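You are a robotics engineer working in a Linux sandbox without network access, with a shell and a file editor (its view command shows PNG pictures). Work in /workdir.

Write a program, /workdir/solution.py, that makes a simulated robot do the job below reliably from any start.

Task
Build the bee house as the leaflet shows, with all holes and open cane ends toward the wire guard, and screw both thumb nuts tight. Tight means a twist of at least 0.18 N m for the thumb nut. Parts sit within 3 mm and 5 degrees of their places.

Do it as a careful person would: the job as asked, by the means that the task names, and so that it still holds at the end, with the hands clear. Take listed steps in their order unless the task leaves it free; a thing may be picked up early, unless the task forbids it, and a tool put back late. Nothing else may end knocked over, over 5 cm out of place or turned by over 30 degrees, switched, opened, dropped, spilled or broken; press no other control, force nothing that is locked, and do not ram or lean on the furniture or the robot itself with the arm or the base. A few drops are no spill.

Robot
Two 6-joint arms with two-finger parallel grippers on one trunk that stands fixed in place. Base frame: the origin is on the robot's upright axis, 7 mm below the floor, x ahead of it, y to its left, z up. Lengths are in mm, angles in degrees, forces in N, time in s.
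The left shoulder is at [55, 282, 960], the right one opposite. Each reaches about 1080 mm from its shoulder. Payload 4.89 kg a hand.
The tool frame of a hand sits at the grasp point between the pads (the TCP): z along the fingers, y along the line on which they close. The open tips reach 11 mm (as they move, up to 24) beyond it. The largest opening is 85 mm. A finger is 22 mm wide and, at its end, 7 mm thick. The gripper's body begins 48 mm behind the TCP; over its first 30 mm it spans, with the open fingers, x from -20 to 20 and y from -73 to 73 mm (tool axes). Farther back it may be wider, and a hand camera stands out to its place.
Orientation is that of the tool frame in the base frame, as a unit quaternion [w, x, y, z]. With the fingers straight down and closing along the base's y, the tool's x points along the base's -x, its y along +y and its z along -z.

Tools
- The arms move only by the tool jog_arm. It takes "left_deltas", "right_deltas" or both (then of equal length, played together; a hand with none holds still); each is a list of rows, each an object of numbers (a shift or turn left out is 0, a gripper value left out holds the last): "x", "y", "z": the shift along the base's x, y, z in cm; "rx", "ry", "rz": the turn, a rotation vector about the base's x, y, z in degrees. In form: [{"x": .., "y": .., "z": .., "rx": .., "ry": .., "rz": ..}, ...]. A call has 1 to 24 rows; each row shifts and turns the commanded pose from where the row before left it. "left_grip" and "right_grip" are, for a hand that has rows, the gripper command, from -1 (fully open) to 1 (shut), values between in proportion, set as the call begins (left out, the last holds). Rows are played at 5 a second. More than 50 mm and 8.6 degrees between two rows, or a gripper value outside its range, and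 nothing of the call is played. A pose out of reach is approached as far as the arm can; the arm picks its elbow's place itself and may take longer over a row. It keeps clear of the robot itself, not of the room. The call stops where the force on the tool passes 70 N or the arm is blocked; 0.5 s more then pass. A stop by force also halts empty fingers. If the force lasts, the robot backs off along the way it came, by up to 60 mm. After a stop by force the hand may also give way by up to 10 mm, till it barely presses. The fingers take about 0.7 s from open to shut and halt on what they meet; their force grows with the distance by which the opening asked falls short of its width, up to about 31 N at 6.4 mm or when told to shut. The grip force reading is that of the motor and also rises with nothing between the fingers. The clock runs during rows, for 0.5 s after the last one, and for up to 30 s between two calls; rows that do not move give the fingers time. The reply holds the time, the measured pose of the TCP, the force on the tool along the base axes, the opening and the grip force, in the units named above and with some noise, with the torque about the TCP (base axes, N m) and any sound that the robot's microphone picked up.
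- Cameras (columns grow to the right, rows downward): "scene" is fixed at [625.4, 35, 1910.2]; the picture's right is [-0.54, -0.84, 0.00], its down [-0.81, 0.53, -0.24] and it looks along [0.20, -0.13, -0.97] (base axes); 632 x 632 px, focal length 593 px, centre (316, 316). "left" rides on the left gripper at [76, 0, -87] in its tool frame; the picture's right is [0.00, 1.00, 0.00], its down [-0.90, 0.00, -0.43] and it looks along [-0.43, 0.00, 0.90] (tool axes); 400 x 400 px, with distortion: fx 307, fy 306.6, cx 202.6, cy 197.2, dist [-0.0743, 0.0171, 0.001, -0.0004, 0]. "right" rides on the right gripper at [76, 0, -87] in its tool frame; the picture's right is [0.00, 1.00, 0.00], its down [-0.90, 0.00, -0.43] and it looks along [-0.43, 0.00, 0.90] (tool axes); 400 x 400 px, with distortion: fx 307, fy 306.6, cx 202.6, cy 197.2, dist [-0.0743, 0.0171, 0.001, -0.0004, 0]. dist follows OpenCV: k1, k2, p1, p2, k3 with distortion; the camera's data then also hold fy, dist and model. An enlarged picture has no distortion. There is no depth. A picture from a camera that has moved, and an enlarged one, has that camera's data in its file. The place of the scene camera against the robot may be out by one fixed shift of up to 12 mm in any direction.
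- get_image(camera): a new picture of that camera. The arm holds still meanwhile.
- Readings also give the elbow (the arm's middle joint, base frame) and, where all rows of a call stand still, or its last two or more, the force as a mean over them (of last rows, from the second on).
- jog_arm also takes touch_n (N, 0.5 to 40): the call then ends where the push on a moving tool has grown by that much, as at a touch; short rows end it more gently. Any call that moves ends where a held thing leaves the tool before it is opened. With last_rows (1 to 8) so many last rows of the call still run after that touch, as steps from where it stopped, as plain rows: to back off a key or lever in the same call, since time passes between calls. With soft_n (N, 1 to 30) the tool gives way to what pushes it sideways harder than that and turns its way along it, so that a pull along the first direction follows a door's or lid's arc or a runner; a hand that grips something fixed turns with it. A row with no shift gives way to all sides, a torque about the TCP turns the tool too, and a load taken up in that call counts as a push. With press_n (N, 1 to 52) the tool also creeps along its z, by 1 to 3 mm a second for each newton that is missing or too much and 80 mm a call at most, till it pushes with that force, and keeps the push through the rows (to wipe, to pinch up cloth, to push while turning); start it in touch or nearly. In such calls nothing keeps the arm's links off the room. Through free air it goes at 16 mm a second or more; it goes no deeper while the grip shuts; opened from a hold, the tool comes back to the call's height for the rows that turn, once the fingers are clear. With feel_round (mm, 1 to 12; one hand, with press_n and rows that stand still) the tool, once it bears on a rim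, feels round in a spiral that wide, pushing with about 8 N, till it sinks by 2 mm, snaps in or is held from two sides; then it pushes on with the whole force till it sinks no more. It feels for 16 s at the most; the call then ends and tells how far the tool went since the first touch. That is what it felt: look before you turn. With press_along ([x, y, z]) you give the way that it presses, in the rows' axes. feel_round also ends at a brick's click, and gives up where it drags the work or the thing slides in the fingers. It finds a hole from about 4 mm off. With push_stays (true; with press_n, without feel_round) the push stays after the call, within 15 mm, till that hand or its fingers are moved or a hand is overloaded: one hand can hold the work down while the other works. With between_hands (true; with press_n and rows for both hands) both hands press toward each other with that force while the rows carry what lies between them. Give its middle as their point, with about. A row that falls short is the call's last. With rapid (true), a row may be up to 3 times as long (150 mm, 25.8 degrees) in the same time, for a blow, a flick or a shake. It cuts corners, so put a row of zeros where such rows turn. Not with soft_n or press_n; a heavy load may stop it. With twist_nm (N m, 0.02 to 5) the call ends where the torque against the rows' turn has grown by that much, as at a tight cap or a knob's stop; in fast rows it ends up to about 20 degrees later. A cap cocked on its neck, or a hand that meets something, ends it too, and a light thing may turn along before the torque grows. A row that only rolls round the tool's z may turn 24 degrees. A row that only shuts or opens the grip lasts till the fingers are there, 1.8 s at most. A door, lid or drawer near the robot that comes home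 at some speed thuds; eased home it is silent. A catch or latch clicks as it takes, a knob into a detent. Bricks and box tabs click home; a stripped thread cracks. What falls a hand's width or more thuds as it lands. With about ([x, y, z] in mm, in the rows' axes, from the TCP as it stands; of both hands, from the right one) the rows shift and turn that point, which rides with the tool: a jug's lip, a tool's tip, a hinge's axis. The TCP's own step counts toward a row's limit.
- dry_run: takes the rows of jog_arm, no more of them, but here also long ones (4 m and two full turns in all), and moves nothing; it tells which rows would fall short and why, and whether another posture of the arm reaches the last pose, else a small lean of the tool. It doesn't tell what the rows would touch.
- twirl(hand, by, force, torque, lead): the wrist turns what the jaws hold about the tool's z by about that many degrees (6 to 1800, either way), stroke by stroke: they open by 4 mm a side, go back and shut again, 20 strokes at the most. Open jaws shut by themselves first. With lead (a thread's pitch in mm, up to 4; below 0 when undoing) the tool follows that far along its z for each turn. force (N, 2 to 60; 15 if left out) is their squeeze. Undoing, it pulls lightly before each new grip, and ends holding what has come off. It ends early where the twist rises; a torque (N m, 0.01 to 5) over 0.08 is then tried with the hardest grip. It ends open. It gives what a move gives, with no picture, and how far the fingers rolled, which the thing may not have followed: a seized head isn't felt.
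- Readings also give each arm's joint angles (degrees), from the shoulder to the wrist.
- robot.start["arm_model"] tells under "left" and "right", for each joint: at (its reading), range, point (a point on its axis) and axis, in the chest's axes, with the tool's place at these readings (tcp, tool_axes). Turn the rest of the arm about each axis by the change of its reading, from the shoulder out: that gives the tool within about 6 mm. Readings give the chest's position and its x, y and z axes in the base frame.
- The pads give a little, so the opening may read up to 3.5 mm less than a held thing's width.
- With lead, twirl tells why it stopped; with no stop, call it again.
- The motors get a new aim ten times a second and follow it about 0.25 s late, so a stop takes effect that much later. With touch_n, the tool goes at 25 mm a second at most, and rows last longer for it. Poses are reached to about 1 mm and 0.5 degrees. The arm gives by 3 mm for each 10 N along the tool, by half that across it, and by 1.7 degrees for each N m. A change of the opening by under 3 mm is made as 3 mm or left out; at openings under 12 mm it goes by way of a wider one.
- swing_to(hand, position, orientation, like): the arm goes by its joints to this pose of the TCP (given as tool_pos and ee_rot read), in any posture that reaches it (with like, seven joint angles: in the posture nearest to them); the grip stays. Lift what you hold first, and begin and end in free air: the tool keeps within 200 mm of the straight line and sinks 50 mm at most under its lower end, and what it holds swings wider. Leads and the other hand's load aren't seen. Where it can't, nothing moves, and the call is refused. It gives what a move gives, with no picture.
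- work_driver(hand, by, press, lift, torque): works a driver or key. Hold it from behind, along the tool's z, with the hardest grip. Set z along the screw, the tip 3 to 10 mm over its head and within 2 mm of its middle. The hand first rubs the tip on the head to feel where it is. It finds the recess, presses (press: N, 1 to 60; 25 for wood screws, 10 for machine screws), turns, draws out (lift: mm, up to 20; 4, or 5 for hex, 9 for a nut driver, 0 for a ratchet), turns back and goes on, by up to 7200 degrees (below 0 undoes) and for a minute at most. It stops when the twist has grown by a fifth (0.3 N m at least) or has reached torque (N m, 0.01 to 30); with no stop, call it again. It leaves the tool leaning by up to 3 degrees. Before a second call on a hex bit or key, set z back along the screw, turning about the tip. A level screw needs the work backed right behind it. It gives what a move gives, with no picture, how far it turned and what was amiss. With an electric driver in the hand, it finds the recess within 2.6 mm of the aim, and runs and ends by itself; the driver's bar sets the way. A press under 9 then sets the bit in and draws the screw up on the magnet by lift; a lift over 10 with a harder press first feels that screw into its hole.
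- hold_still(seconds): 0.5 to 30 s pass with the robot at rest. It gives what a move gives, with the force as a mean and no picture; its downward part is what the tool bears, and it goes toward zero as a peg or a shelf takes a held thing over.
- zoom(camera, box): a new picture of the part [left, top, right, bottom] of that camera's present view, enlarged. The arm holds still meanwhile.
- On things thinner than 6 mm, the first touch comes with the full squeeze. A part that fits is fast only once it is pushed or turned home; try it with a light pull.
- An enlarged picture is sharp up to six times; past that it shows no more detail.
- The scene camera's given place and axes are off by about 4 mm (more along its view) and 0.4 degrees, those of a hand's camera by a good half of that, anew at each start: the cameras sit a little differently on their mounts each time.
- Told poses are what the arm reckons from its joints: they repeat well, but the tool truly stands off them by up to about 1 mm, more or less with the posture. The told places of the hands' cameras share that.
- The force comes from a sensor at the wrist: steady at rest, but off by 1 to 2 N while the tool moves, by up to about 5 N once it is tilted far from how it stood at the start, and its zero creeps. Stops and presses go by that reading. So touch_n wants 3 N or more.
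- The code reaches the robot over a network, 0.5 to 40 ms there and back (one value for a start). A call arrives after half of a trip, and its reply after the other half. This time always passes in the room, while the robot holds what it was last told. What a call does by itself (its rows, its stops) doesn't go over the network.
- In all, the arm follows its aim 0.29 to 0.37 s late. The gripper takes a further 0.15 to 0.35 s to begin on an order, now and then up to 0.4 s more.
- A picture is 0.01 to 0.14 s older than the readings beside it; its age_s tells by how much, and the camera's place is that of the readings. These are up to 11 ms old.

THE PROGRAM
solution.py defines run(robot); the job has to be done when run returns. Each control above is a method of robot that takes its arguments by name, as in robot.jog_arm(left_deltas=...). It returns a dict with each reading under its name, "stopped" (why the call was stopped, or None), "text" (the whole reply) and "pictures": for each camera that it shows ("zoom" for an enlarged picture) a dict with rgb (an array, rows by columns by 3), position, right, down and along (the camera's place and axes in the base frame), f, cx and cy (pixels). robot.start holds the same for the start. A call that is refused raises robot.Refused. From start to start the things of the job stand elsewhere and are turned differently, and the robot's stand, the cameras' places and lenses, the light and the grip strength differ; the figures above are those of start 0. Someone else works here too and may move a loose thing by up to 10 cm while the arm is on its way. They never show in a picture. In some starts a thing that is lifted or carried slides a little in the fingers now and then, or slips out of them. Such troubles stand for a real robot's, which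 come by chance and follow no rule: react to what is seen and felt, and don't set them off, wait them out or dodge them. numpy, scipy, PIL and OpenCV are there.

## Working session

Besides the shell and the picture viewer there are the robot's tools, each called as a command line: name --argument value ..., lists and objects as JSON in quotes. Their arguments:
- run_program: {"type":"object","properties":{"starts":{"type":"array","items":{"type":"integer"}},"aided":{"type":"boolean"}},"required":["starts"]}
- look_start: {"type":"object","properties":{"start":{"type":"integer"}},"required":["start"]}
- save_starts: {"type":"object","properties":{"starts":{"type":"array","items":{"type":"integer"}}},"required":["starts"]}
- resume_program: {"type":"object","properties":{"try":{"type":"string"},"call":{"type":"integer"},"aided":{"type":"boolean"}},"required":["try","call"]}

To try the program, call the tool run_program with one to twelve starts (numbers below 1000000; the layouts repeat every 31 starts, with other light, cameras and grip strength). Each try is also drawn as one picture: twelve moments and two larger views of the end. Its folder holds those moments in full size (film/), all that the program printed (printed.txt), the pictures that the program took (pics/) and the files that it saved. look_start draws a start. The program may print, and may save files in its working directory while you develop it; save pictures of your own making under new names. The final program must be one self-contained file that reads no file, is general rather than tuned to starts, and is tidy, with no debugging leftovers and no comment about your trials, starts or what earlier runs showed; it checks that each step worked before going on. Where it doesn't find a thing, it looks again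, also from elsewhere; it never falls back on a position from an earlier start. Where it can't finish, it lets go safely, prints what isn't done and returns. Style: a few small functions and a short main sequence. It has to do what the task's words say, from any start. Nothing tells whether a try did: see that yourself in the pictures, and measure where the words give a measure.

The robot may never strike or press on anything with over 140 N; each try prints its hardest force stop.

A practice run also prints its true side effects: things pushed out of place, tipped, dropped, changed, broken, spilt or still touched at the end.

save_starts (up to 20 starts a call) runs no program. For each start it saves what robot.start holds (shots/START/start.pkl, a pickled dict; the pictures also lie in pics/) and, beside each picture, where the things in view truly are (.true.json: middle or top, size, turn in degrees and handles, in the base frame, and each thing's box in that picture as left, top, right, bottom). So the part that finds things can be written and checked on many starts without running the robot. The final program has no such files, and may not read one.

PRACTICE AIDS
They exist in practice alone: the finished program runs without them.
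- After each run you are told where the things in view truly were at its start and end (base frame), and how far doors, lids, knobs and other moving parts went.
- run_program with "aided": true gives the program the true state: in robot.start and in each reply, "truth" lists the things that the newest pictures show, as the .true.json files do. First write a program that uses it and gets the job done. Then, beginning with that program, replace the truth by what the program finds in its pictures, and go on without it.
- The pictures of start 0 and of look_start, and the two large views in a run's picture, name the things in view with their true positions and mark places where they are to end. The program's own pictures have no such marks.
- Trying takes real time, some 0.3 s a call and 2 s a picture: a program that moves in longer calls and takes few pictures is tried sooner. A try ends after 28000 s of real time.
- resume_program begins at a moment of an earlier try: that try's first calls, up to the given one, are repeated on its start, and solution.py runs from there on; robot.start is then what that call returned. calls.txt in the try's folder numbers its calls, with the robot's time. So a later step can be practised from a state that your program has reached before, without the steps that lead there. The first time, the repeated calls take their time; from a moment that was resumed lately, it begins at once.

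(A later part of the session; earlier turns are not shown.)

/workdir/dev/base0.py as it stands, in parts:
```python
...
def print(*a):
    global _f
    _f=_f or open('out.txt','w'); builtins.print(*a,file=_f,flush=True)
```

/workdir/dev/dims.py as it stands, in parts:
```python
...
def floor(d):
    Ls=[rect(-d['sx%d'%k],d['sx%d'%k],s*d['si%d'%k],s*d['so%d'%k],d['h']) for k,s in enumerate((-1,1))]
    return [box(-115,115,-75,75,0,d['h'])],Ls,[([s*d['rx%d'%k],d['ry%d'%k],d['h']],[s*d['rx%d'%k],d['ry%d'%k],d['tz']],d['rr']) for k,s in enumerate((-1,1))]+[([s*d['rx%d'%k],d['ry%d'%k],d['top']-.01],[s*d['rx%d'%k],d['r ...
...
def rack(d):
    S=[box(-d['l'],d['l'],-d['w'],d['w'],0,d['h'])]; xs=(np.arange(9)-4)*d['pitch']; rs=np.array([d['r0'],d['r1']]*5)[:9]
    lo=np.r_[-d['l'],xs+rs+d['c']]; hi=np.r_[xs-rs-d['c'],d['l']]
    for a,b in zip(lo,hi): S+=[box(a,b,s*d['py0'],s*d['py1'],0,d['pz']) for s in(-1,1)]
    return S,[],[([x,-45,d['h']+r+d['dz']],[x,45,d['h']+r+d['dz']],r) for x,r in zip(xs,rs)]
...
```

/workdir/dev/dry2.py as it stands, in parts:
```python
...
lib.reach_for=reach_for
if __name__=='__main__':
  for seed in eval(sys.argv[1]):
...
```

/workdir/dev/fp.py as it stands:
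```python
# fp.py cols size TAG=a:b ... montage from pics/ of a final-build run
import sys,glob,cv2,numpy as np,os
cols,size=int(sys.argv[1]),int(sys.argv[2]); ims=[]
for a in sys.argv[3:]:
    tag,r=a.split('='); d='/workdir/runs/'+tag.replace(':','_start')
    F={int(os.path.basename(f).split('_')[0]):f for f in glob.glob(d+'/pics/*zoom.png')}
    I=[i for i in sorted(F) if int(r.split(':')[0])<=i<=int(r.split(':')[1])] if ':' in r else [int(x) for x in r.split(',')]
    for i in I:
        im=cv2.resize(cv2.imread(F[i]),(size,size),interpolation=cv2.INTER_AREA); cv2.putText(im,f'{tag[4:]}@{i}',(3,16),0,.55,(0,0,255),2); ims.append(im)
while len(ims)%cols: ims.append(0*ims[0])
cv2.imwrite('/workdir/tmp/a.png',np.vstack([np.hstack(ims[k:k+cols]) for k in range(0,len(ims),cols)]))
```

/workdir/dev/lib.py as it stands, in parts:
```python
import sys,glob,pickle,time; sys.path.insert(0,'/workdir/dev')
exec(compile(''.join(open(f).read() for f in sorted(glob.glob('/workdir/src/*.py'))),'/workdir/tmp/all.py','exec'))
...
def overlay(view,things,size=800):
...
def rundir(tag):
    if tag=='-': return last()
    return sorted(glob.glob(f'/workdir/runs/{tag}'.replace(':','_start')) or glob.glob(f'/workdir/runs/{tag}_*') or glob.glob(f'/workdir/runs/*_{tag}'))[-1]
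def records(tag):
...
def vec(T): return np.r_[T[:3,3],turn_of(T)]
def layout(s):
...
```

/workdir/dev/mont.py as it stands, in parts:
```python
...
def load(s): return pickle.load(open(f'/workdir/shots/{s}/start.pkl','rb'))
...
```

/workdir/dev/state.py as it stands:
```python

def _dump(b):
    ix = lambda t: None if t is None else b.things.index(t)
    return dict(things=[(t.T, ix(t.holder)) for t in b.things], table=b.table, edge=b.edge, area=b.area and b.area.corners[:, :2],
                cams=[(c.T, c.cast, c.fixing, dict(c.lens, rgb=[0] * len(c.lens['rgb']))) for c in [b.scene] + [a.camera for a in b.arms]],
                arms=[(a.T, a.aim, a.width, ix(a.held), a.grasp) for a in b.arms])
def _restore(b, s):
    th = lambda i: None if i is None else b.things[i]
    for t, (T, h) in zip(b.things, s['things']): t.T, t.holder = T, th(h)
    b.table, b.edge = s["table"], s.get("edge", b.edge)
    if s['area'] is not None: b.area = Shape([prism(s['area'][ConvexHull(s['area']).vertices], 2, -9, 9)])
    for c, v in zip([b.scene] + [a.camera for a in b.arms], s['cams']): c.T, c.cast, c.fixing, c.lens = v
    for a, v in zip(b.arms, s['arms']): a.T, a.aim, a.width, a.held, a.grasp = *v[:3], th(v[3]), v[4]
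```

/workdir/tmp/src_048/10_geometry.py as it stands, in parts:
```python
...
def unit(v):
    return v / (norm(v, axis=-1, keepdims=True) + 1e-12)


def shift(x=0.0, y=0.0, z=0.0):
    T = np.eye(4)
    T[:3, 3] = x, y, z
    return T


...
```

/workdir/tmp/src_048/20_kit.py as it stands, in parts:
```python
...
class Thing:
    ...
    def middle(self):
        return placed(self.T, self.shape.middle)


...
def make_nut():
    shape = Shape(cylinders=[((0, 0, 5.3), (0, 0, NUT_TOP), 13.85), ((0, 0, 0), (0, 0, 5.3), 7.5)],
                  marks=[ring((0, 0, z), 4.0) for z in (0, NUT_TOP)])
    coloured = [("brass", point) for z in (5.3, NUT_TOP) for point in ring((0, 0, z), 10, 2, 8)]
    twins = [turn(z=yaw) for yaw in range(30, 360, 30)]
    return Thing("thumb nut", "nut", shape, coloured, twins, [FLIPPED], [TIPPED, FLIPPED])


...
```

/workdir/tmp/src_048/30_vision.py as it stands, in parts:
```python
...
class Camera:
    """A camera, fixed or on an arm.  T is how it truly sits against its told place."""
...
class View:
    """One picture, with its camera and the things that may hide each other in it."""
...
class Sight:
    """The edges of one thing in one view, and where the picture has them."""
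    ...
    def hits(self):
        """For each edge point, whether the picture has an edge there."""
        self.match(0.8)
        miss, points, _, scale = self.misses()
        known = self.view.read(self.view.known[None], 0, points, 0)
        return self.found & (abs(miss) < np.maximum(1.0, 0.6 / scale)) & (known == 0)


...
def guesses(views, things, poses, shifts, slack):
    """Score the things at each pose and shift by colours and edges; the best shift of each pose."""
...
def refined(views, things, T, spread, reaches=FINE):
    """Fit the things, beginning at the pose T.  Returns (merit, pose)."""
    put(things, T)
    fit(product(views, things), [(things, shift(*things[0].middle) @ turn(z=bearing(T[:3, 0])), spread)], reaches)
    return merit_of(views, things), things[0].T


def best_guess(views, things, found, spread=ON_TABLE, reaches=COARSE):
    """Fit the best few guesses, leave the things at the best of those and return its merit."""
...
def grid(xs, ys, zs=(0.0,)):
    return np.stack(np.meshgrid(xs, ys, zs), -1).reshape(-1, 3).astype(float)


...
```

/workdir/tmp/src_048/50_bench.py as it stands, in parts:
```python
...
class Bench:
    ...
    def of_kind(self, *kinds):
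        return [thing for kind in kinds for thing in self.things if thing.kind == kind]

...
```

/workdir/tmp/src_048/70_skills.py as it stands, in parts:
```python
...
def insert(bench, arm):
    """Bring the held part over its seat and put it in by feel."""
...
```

View /workdir/tmp/a.png

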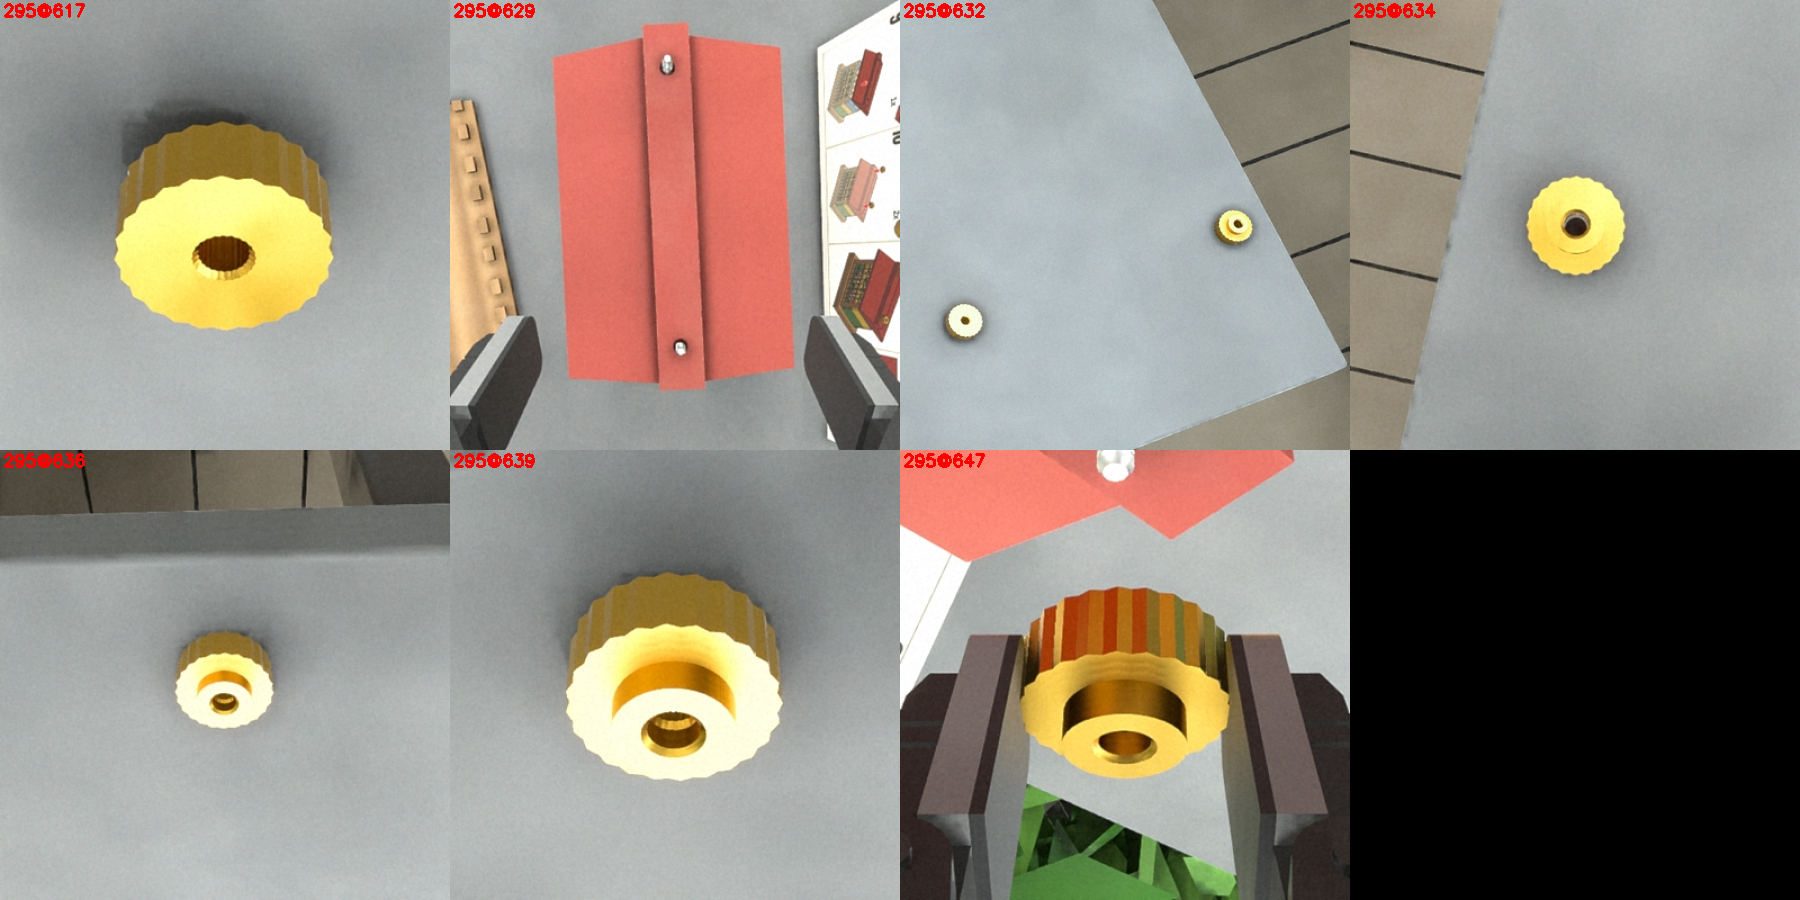

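```bash
cd /workdir; sed -n 30,56p src/20_kit.py; grep -n "class Shape" -A75 src/10_geometry.py; cat > dev/nutt.py <<'E'
import sys; sys.path.insert(0,"/workdir/dev")
from lib import *
import json,os
class Cam:
    T=np.eye(4); cast=None; balanced=Camera.balanced; name='x'
def pic(tag,i):
    d='/workdir/runs/'+tag.replace(':','_start')+'/pics/'
    f=glob.glob(d+f'{i:03d}_zoom.png')[0]
    p=json.load(open(f[:-3]+'json')); p['rgb']=cv2.imread(f)[...,::-1].copy(); return p
def ground(view,px,z):
    r=view.T[:3,:3]@np.r_[(np.array(px)-view.centre)/view.f,1]; return view.T[:3,3]+r*(z-view.T[2,3])/r[2]
if __name__=='__main__':
    cam=Cam(); nut=make_nut()
    V={i:View(pic('048:295',i),cam,[nut]) for i in (632,634,636,639,617,657)}
    for z in range(690,800,10):
        print(z,ground(V[634],V[634].size/2,z)-ground(V[636],V[636].size*[.5,.53],z))
E
python dev/nutt.py
```

```text
    def __init__(self, name, kind, shape, coloured, twins=(), doubles=(), rests=()):
        self.name, self.kind, self.shape, self.T = name, kind, shape, NOWHERE
        self.colours = np.array([list(COLOURS).index(colour) for colour, _ in coloured], int)
        self.spots = np.array([point for _, point in coloured], float)
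        self.twins, self.doubles = ([shift(*shape.middle) @ T @ shift(*-shape.middle) for T in (UPRIGHT, *turns)]
                                    for turns in (twins, doubles))
        self.rests = [self.grounded(T) for T in (UPRIGHT, *rests)]
        self.seat = self.holder = self.source = None

    def grounded(self, T):
        return shift(z=-placed(T, self.shape.corners)[:, 2].min()) @ T

    @property
    def middle(self):
        return placed(self.T, self.shape.middle)


def corners_of(things):
    return np.vstack([placed(thing.T, thing.shape.corners) for thing in things])


def put(things, T):
    """Move things as one, so that the first comes to the pose T."""
    move = T @ inv(things[0].T)
    for thing in things:
        thing.T = move @ thing.T
103:class Shape:
104-    """A rigid body made of convex prisms and of cylinders (end, other end, radius).
105-
106-    marks are closed outlines on its faces, such as the rims of holes."""
107-
108-    def __init__(self, prisms=(), cylinders=(), marks=()):
109-        self.cylinders = [(np.array(a, float), np.array(b, float), r) for a, b, r in cylinders]
110-        drums = [np.vstack([ring(end, r, np.argmax(abs(b - a)), 12) for end in (a, b)]) for a, b, r in self.cylinders]
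111-        rims = [ring(end, 1.01 * r, np.argmax(abs(b - a))) for a, b, r in self.cylinders for end in (a, b)]
112-        solids = [*prisms, *drums]
113-        faces = [np.unique(ConvexHull(corners).equations.round(5), axis=0) for corners in solids]
114-        self.solids = [(f[:, :3].astype("f4"), f[:, 3:].astype("f4")) for f in faces]
115-        self.corners = np.vstack(solids)
116-        self.corners = self.corners[ConvexHull(self.corners).vertices]
117-        self.low, self.high = self.corners.min(0), self.corners.max(0)
118-        self.middle = (self.low + self.high) / 2
119-        self.radius = norm(self.corners - self.middle, axis=1).max()
120-        self.wire = np.vstack([prism_edges(corners)[:, :3] for corners in solids])
121-        self.edges = np.vstack([self.outer(prism_edges(p)) for p in prisms] + [around(m) for m in [*marks, *rims]])
122-
123-    def distance(self, points):
124-        """How far points are outside the body at least; below 0 inside."""
125-        columns = points.T.astype("f4")
126-        return np.min([(normals @ columns + offsets).max(0) for normals, offsets in self.solids], axis=0)
127-
128-    def outer(self, edges):
129-        """Those edge points at which the whole body has a corner that juts out."""
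130-        a = np.arange(24)[:, None, None] * np.pi / 12
131-        u = unit(np.cross(edges[:, 3:], [0.31, 0.57, 0.76]))
132-        probes = edges[:, :3] + 0.2 * (u * np.cos(a) + np.cross(edges[:, 3:], u) * np.sin(a))
133-        return edges[(self.distance(probes.reshape(-1, 3)).reshape(24, -1) < 0).sum(0) < 11]
134-
135-    def hides(self, points, eye, margin):
136-        """Which points the body, grown by margin, hides from the eye; the eye's own casing hides nothing."""
137-        hidden, columns = np.zeros(len(points), bool), points.T.astype("f4")
138-        for normals, offsets in self.solids:
139-            here, there = normals @ columns + offsets - margin, normals @ eye[:, None].astype("f4") + offsets - margin
140-            part = here / np.where(here == there, 1e-6, here - there)
141-            enters = np.where(here > 0, np.where(there > 0, 2, part), 0).max(0)
142-            hidden |= (there > 12).any() & (enters < np.where((here <= 0) & (there > 0), part, 1).min(0))
143-        return hidden
144-
145-    def contours(self, eye):
146-        """The edge points [place, direction], with the sides that cylinders show to the eye."""
147-        edges = [self.edges]
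148-        for a, b, r in self.cylinders:
149-            side = r * unit(np.cross(b - a, eye - a))
150-            edges.append(along(np.array([a + side, a - side]), np.array([b + side, b - side]), 2.0))
151-        return np.vstack(edges)
152-
153-    def outline(self, eye):
154-        edges = self.contours(eye)
155-        return edges[~self.hides(edges[:, :3], eye, -0.1)]
690 [-22.75 -51.63   0.  ]
700 [-19.62 -43.62   0.  ]
710 [-16.5  -35.61   0.  ]
720 [-13.37 -27.6    0.  ]
730 [-10.25 -19.59   0.  ]
740 [ -7.13 -11.57   0.  ]
750 [-4.   -3.56  0.  ]
760 [-0.88  4.45  0.  ]
770 [ 2.25 12.46  0.  ]
780 [ 5.37 20.47  0.  ]
790 [ 8.5  28.48  0.  ]
```

```bash
cd /workdir; nproc; cat > dev/nutt2.py <<'E'
from nutt import *
import nutt
from multiprocessing import Pool
FL=shift(z=10.3)@FLIPPED@shift(z=-10.3)
def camfor(tag):
    cam=Cam(); return cam
def both(tag,i,cam,spread=AT_REST):
    nut=make_nut(); v=View(pic(tag,i),cam,[nut])
    ray=unit(v.T[:3,:3]@np.r_[(v.size/2-v.centre)/v.f,1])
    poses=[shift(*v.T[:3,3]+d*ray-[0,0,8]) for d in range(100,260,6)]
    best_guess([v],[nut],guesses([v],[nut],poses,grid(range(-10,11),range(-10,11)),2),AT_ANY_HEIGHT)
    T=nut.T; out=[]; ims=[]
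    for P in (T,T@FL):
        m,Q=refined([v],[nut],P,spread); s=Sight(v,nut); out+= [round(m,2),round(s.hits().mean(),2)]; ims.append(overlay(v,[nut],300))
    return out,ims,round(ray[2],2),round(norm(T[:3,3]-v.T[:3,3]))
def job(a):
    tag,I,c=a; cam=Cam(); View(pic(tag,c),cam,[]); R=[]
    for i in I:
        o,ims,z,d=both(tag,i,cam); print(tag,i,o,z,d,flush=True); R+=ims
    return R
if __name__=='__main__':
    J=[('048:295',I,632) for I in ((634,636,639),(647,653,672),(691,987,1042),(617,657,663),(669,844,679))]
    R=sum(Pool(5).map(job,J),[])
    cv2.imwrite('/workdir/tmp/a.png',np.vstack([np.hstack(R[k:k+6]) for k in range(0,30,6)])[...,::-1])
E
cd dev; time python nutt2.py
```

```text
2
048:295 634 [np.float64(0.75), np.float64(0.92), np.float64(0.63), np.float64(0.72)] -1.0 211
048:295 647 [np.float64(0.65), np.float64(0.77), np.float64(0.78), np.float64(0.91)] -0.55 137
048:295 669 [np.float64(0.75), np.float64(0.9), np.float64(0.45), np.float64(0.52)] -0.82 172
048:295 617 [np.float64(0.71), np.float64(0.85), np.float64(0.42), np.float64(0.48)] -0.72 166
048:295 691 [np.float64(0.59), np.float64(0.71), np.float64(0.73), np.float64(0.85)] -0.61 156
048:295 636 [np.float64(0.67), np.float64(0.8), np.float64(0.66), np.float64(0.77)] -0.78 209
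048:295 653 [np.float64(0.72), np.float64(0.87), np.float64(0.7), np.float64(0.81)] -0.72 169
048:295 844 [np.float64(0.79), np.float64(0.95), np.float64(0.39), np.float64(0.45)] -0.89 178
048:295 657 [np.float64(0.73), np.float64(0.88), np.float64(0.36), np.float64(0.42)] -0.82 173
048:295 639 [np.float64(0.71), np.float64(0.86), np.float64(0.73), np.float64(0.86)] -0.74 167
048:295 672 [np.float64(0.72), np.float64(0.87), np.float64(0.71), np.float64(0.82)] -0.73 171
048:295 987 [np.float64(0.69), np.float64(0.83), np.float64(0.67), np.float64(0.78)] -0.73 169
048:295 679 [np.float64(0.74), np.float64(0.89), np.float64(0.63), np.float64(0.72)] -0.99 212
048:295 663 [np.float64(0.82), np.float64(0.98), np.float64(0.44), np.float64(0.51)] -0.69 138
048:295 1042 [np.float64(0.74), np.float64(0.88), np.float64(0.72), np.float64(0.83)] -0.73 170
real	0m2.372s
user	0m4.000s
sys	0m0.291s
```

View /workdir/tmp/a.png

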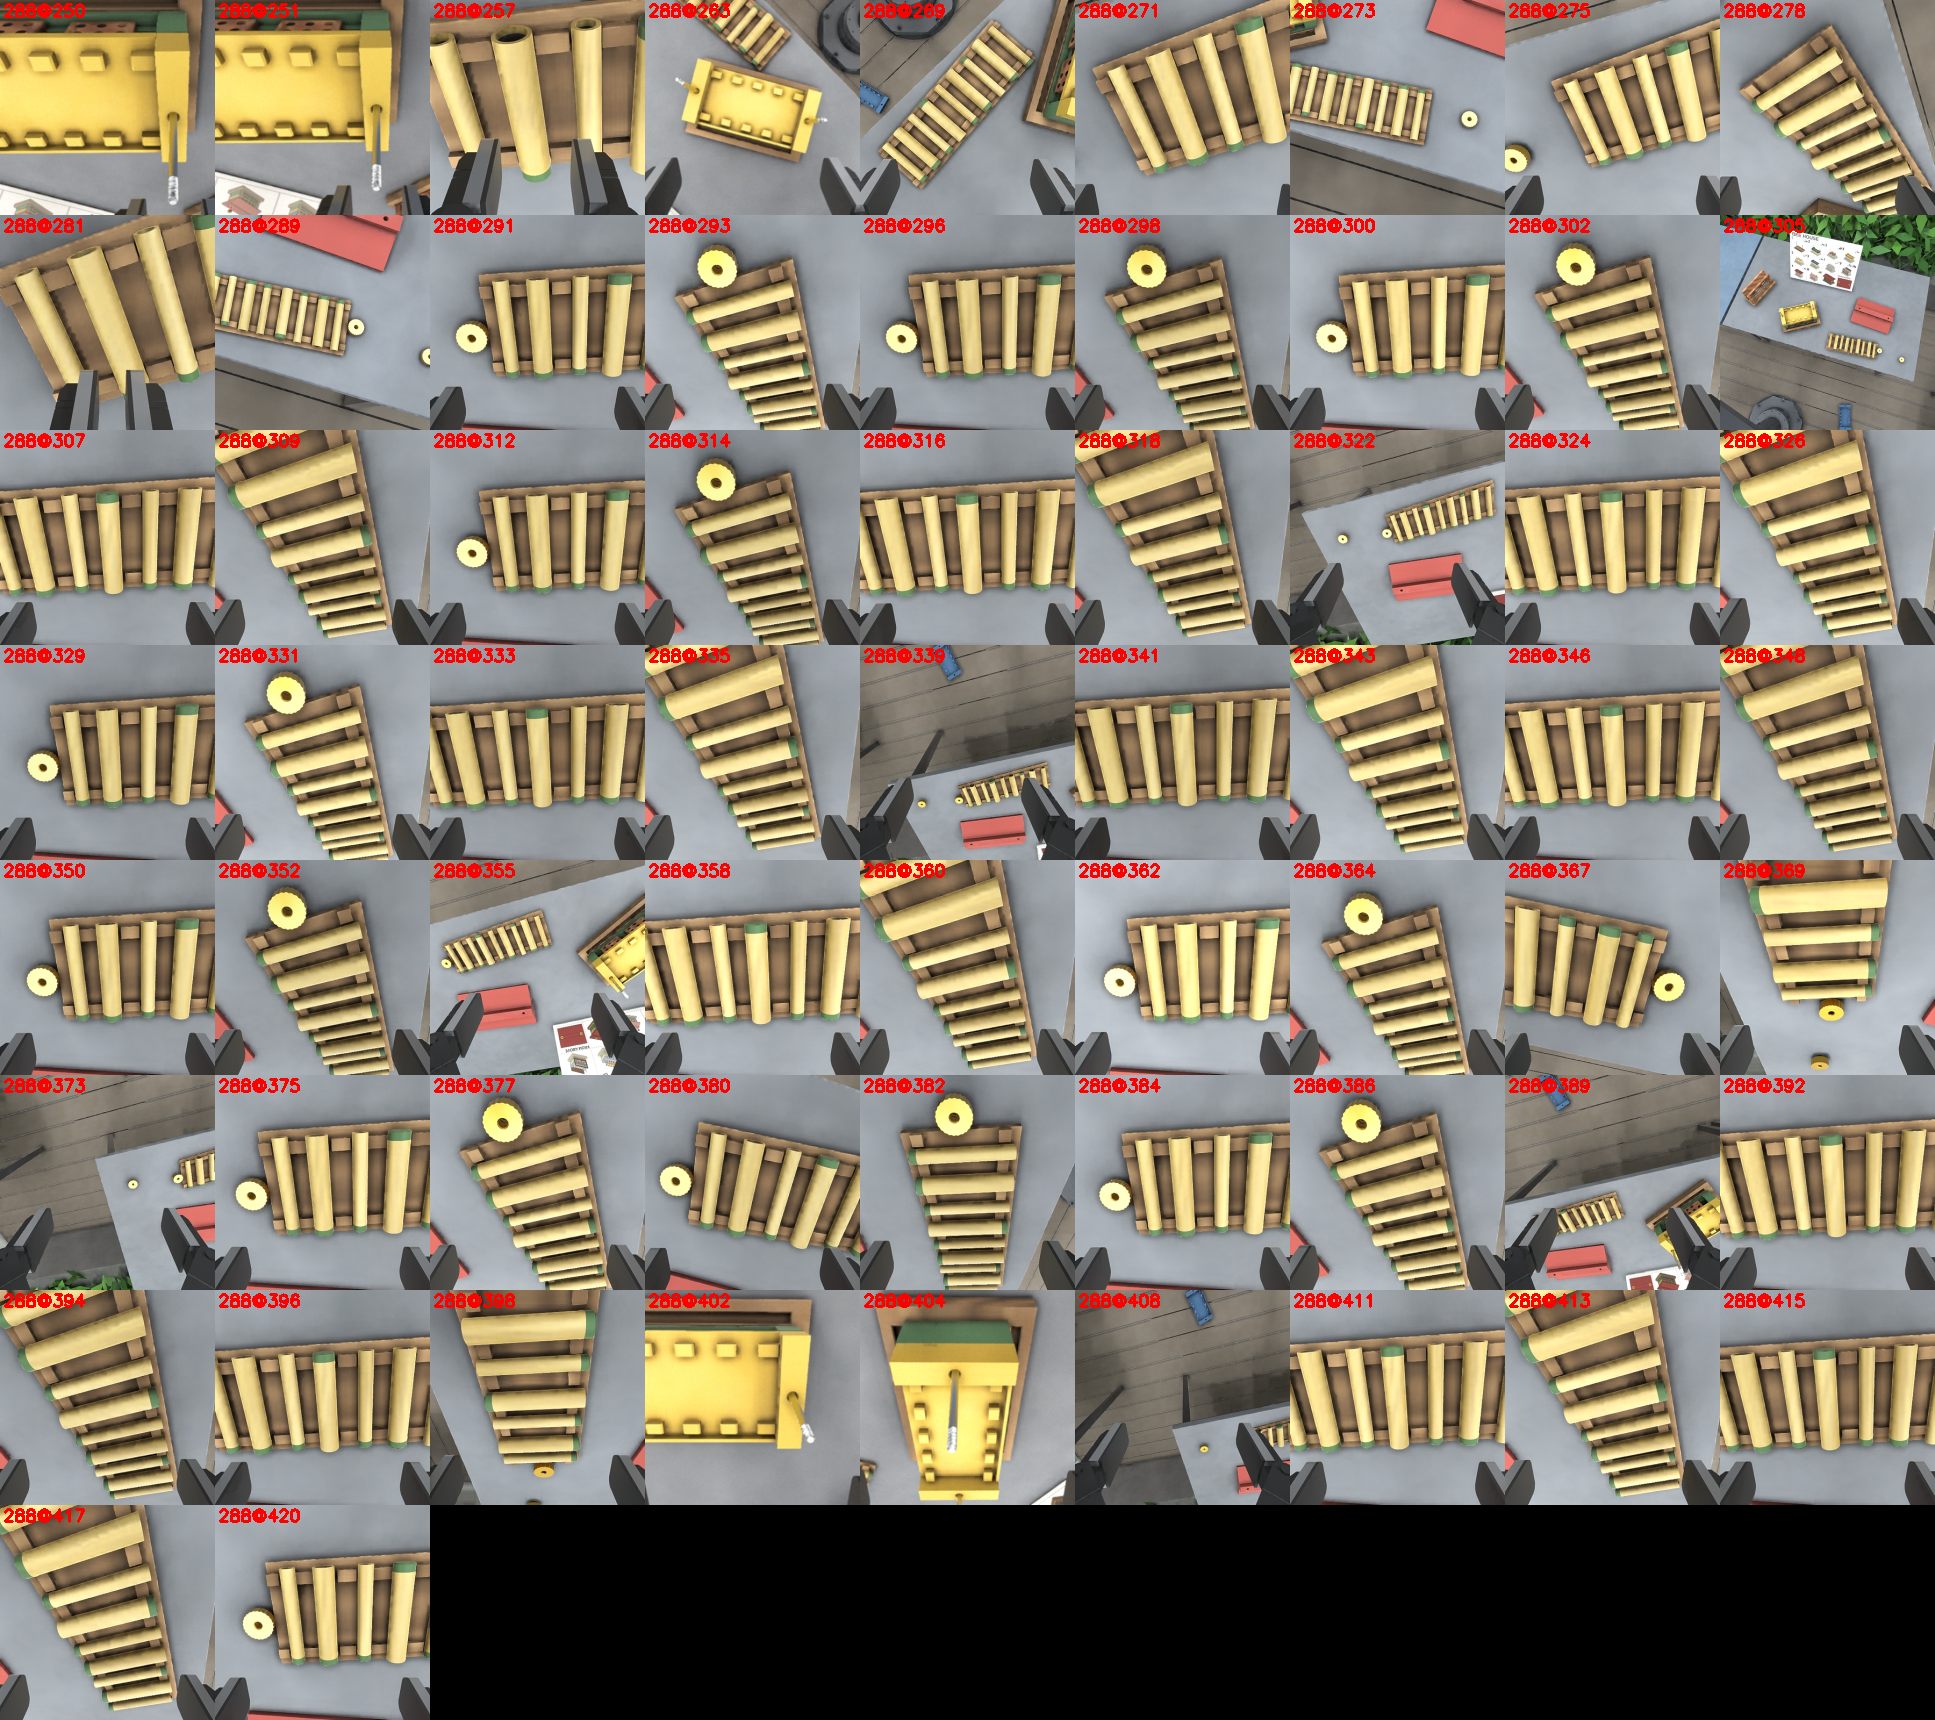

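```bash
cd /workdir; cp tmp/solution_048.py solution.py; grep -n "def ring" -A8 src/10_geometry.py; grep -n "def around" -A6 src/10_geometry.py;  grep -n "def along" -A8 src/10_geometry.py; grep -l nut tmp/p_*.py; ls -t tmp/p_*.py | head -5; cat dev/mkresume.py; ls runs/048_start288/pics | grep png | sort -n | sed -n 58,190p | sed 's/_zoom.png//' | tr '\n' ' '; python dev/fp.py 9 215 048:288=250:420
```

```text
81:def ring(centre, radius, axis=2, count=20):
82-    a = np.arange(count) * 2 * np.pi / count
83-    return np.insert(radius * np.c_[np.cos(a), np.sin(a)], axis, 0, axis=1) + centre
84-
85-
86-def along(starts, ends, spacing=3.0):
87-    """Points on straight lines, each with the direction of its line."""
88-    counts = np.maximum(1, np.round(norm(ends - starts, axis=1) / spacing)).astype(int)
89-    line = np.repeat(np.arange(len(counts)), counts)
94:def around(loop):
95-    return along(loop, np.roll(loop, 1, axis=0))
96-
97-
98-def prism_edges(corners):
99-    low, high = np.split(corners, 2)
100-    return np.vstack([around(low), around(high), along(low, high)])
86:def along(starts, ends, spacing=3.0):
87-    """Points on straight lines, each with the direction of its line."""
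88-    counts = np.maximum(1, np.round(norm(ends - starts, axis=1) / spacing)).astype(int)
89-    line = np.repeat(np.arange(len(counts)), counts)
90-    part = np.concatenate([(np.arange(n) + 0.5) / n for n in counts])[:, None]
91-    return np.c_[starts[line] + part * (ends - starts)[line], unit(ends - starts)[line]]
92-
93-
94-def around(loop):
tmp/p_eave.py
tmp/p_eave2.py
tmp/p_tw.py
tmp/p_eave2.py
tmp/p_eave.py
tmp/p_stress.py
tmp/p_x.py
tmp/p_drop.py
# mkresume.py TAG CALL body.py -> builds solution.py that restores the last state before CALL and runs body's probe(bench)
from lib import *
import base64,os
tag,call=sys.argv[1],int(sys.argv[2]); S=states(tag); k=max(i for i in S if i<=call); L=records(sys.argv[4] if len(sys.argv)>4 else tag)
st=decoded(L[0][2]); st={a:b for a,b in st.items() if a not in('truth','text')}; st['pictures']={c:dict(p,rgb=[0]*len(p['rgb'])) for c,p in st['pictures'].items()}
blob=base64.b64encode(pickle.dumps((S[k],st))).decode()
open('/workdir/tmp/probe.py','w').write(f'''
import base64, pickle
_S,_start=pickle.loads(base64.b64decode("{blob}"))
def resumed(robot):
    now=robot.start; robot.start=_start; b=Bench(robot); _restore(b,_S)
    for a in b.arms:
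        if a.held and (now[a.name+'_grip_width']<3 or now[a.name+'_grasp_force']<3): a.held=None
        a.read(now); a.aim=a.T
    return b
'''+open(sys.argv[3]).read()+'\ndef run(robot): probe(resumed(robot))\n')
os.system('/workdir/dev/build.sh dev tmp/probe.py'); print('state',k)
219 220 223 227 228 232 235 242 250 251 257 263 269 271 273 275 278 281 289 291 293 296 298 300 302 305 307 309 312 314 316 318 322 324 326 329 331 333 335 339 341 343 346 348 350 352 355 358 360 362 364 367 369 373 375 377 380 382 384 386 389 392 394 396 398 402 404 408 411 413 415 417 420 422 426 430 432 437 446 449 451 453 455 458 460 463 473 478 481 493 498 501 513 520 521 526 529 530 536 541 547 552 555 558 561 565 568 571 573 576 579 581 585 592 593 597 600 601 606 611 618 619 622 625 626 631 637 644 645 648 651 652 657 
```

View /workdir/tmp/a.png

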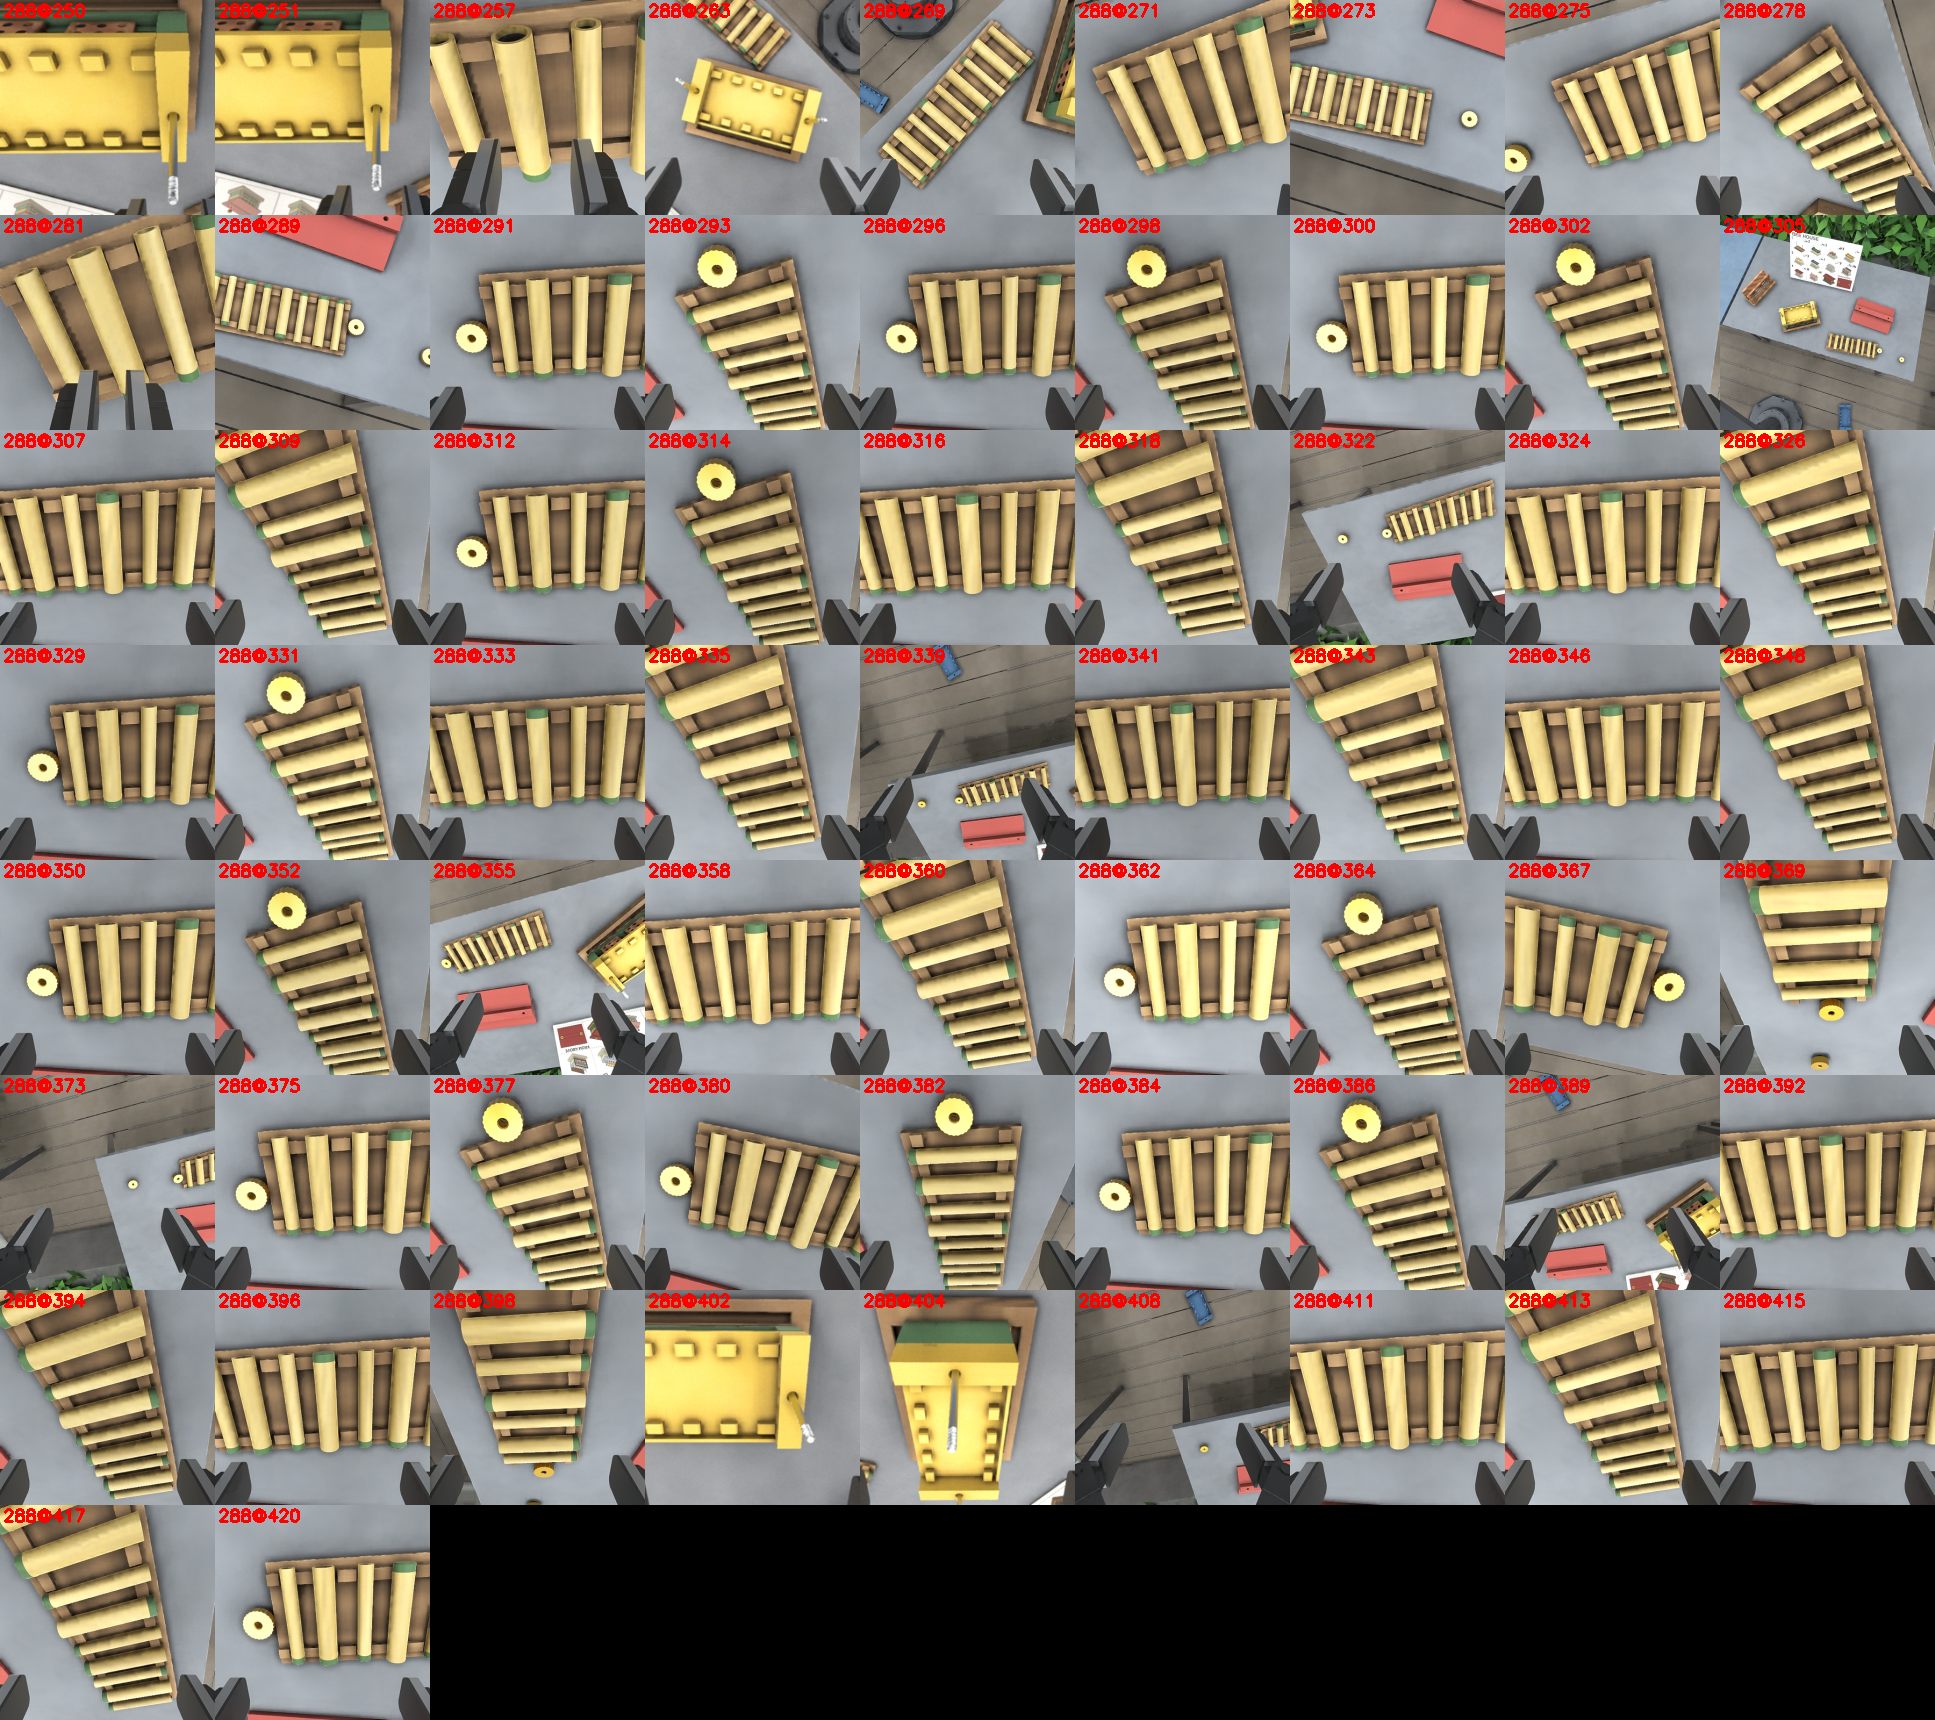

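```bash
cd /workdir; sed -n 60,100p dev/lib.py; cat tmp/p_drop.py | head -40; cat > dev/rackt.py <<'E'
from nutt import *
b=layout(9); dz=821-b.floor.middle[2]
print(vec(b.floor.T), b.rack.T if b.rack.T is None else vec(b.rack.T))
for c in b.of_kind('cane'): print(c.name,vec(c.T))
E
cd dev; python rackt.py; cd ..; python dev/fp.py 5 380 048:288=40:100 048:288=257,269,271
```

```text
                used.append(x); t.T=shift(*x['centre'])@turn(z=x['yaw'])@shift(*-t.shape.middle); break
    C=pickle.load(open(f'/workdir/tmp/coarse{s}.pkl','rb')); D=dict(C)
    off=np.median([t.T[:3,3]-D[t.name][:3,3] for t in b.of_kind('tray','floor') if D[t.name] is not None and t.T is not None],0); b.table=740+off[2]
    for t in b.things:
        for i,(n,T) in enumerate(C):
            if n==t.name and T is not None and t.T is None: t.T=shift(*off)@T; C[i]=(n,None); break
    b.leaflet.T=b.leaflet.T@turn(z=90)
    cs=[c for c in b.of_kind('cane') if c.T is not None]
    if len(cs)==9: b.rack.T=shift(*np.mean([c.T[:2,3] for c in cs],0),b.table)@turn(z=bearing(cs[0].T[:3,0]))
    g,p=b.of_kind('panel')
    if p.T is not None:
        k=np.sign((b.stand.T[:3,3]-p.T[:3,3])@p.T[:3,1]) if b.stand.T is not None else -1
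        g.T=p.T@shift(y=44*k); b.stand.T=p.T@shift(0,22*k,-6)
    for c in cs: c.holder=b.rack
    g.holder=p.holder=b.stand
    for a in b.arms: a.T=a.aim=a.home
    keep=b.things; b.things=[t for t in keep if t.T is not None]; b.mark_area(); b.things=keep
    for t in b.things: t.T=np.eye(4) if t.T is None else t.T
    return b
exec(open('/workdir/dev/state.py').read())
def states(tag):
    out={}
    with open(rundir(tag)+'/states.pkl','rb') as f:
        while True:
            try: i,s=pickle.load(f); out[i]=s
            except EOFError: return out
records=lru_cache(4)(records); states=lru_cache(4)(states)
@lru_cache(4)
def bench_of(tag): return Bench(Replay(tag))
def moment(tag,*calls):
    b=bench_of(tag); _restore(b,states(tag)[calls[-1]]); L=records(tag); vs=[]
    for i in calls:
        cam={'scene':b.scene,'left':b.arms[0].camera,'right':b.arms[1].camera}[L[i][1]['camera']]
        vs.append(View(decoded(L[i][2])['pictures']['zoom'],cam,b.things+[x for a in b.arms for x in a.bodies()]))
    return b,cam.arm,vs
def restate(tag):
    ns={}; src=open(rundir(tag)+'/solution.py').read().split('# ---- development recorder')[0]; exec(src,ns); ns['note']=lambda *a:None
    r=Replay(tag); look=ns['Bench'].look; f=open(rundir(tag)+'/states.pkl','wb')
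    def looked(b,*a,**k):
        v=look(b,*a,**k); pickle.dump((r.i,_dump(b)),f); f.flush(); return v
    ns['Bench'].look=looked
def probe(bench):
    part = [p for p in bench.parts if p.name == NAME][0]
    for p in bench.parts[:bench.parts.index(part)]:
        if p.holder is not bench.floor: p.holder, p.T = bench.floor, seat_of(bench, p)
    for x, y, yaw, h in CASES:
        done = []
        def step(bench, part):
            if done: return install(bench, part)
            done.append(1); part.holder = None
            arm = fetch(bench, part)
            bench.travel(arm, arm.drawn_in(shift(z=entry_height(part) + 29) @ seat_of(bench, part) @ arm.grasp))
            measure_in_hand(bench, arm)
            arm.settle(shift(z=entry_height(part) + h) @ seat_of(bench, part) @ shift(x, y) @ turn(z=yaw) @ arm.grasp)
            arm.held = None; arm.grip(arm.width + 12); arm.grip(0)
            raise Trouble(f"dropped {x, y, yaw, h} at {len(_Rec.log)}")
        persist(bench, step, part)
        print('done', len(_Rec.log), step_between(seat_of(bench, part), part.T).round(1))
[904.   -1.  736.7   0.    0.  -78. ] [754.67 -81.33 736.25   0.     0.   -78.  ]
thick cane [733.  17. 751.   0.   0. -78.]
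thick cane [747. -47. 751.   0.   0. -78.]
thick cane [ 761. -112.  751.    0.    0.  102.]
thick cane [ 776. -179.  751.    0.    0.  -78.]
thin cane [727.  47. 749.   0.   0. -78.]
thin cane [741. -18. 749.   0.   0. 102.]
thin cane [755. -82. 749.   0.   0. -78.]
thin cane [ 769. -147.  749.    0.    0.  -78.]
thin cane [ 783. -211.  749.    0.    0.  -78.]
```

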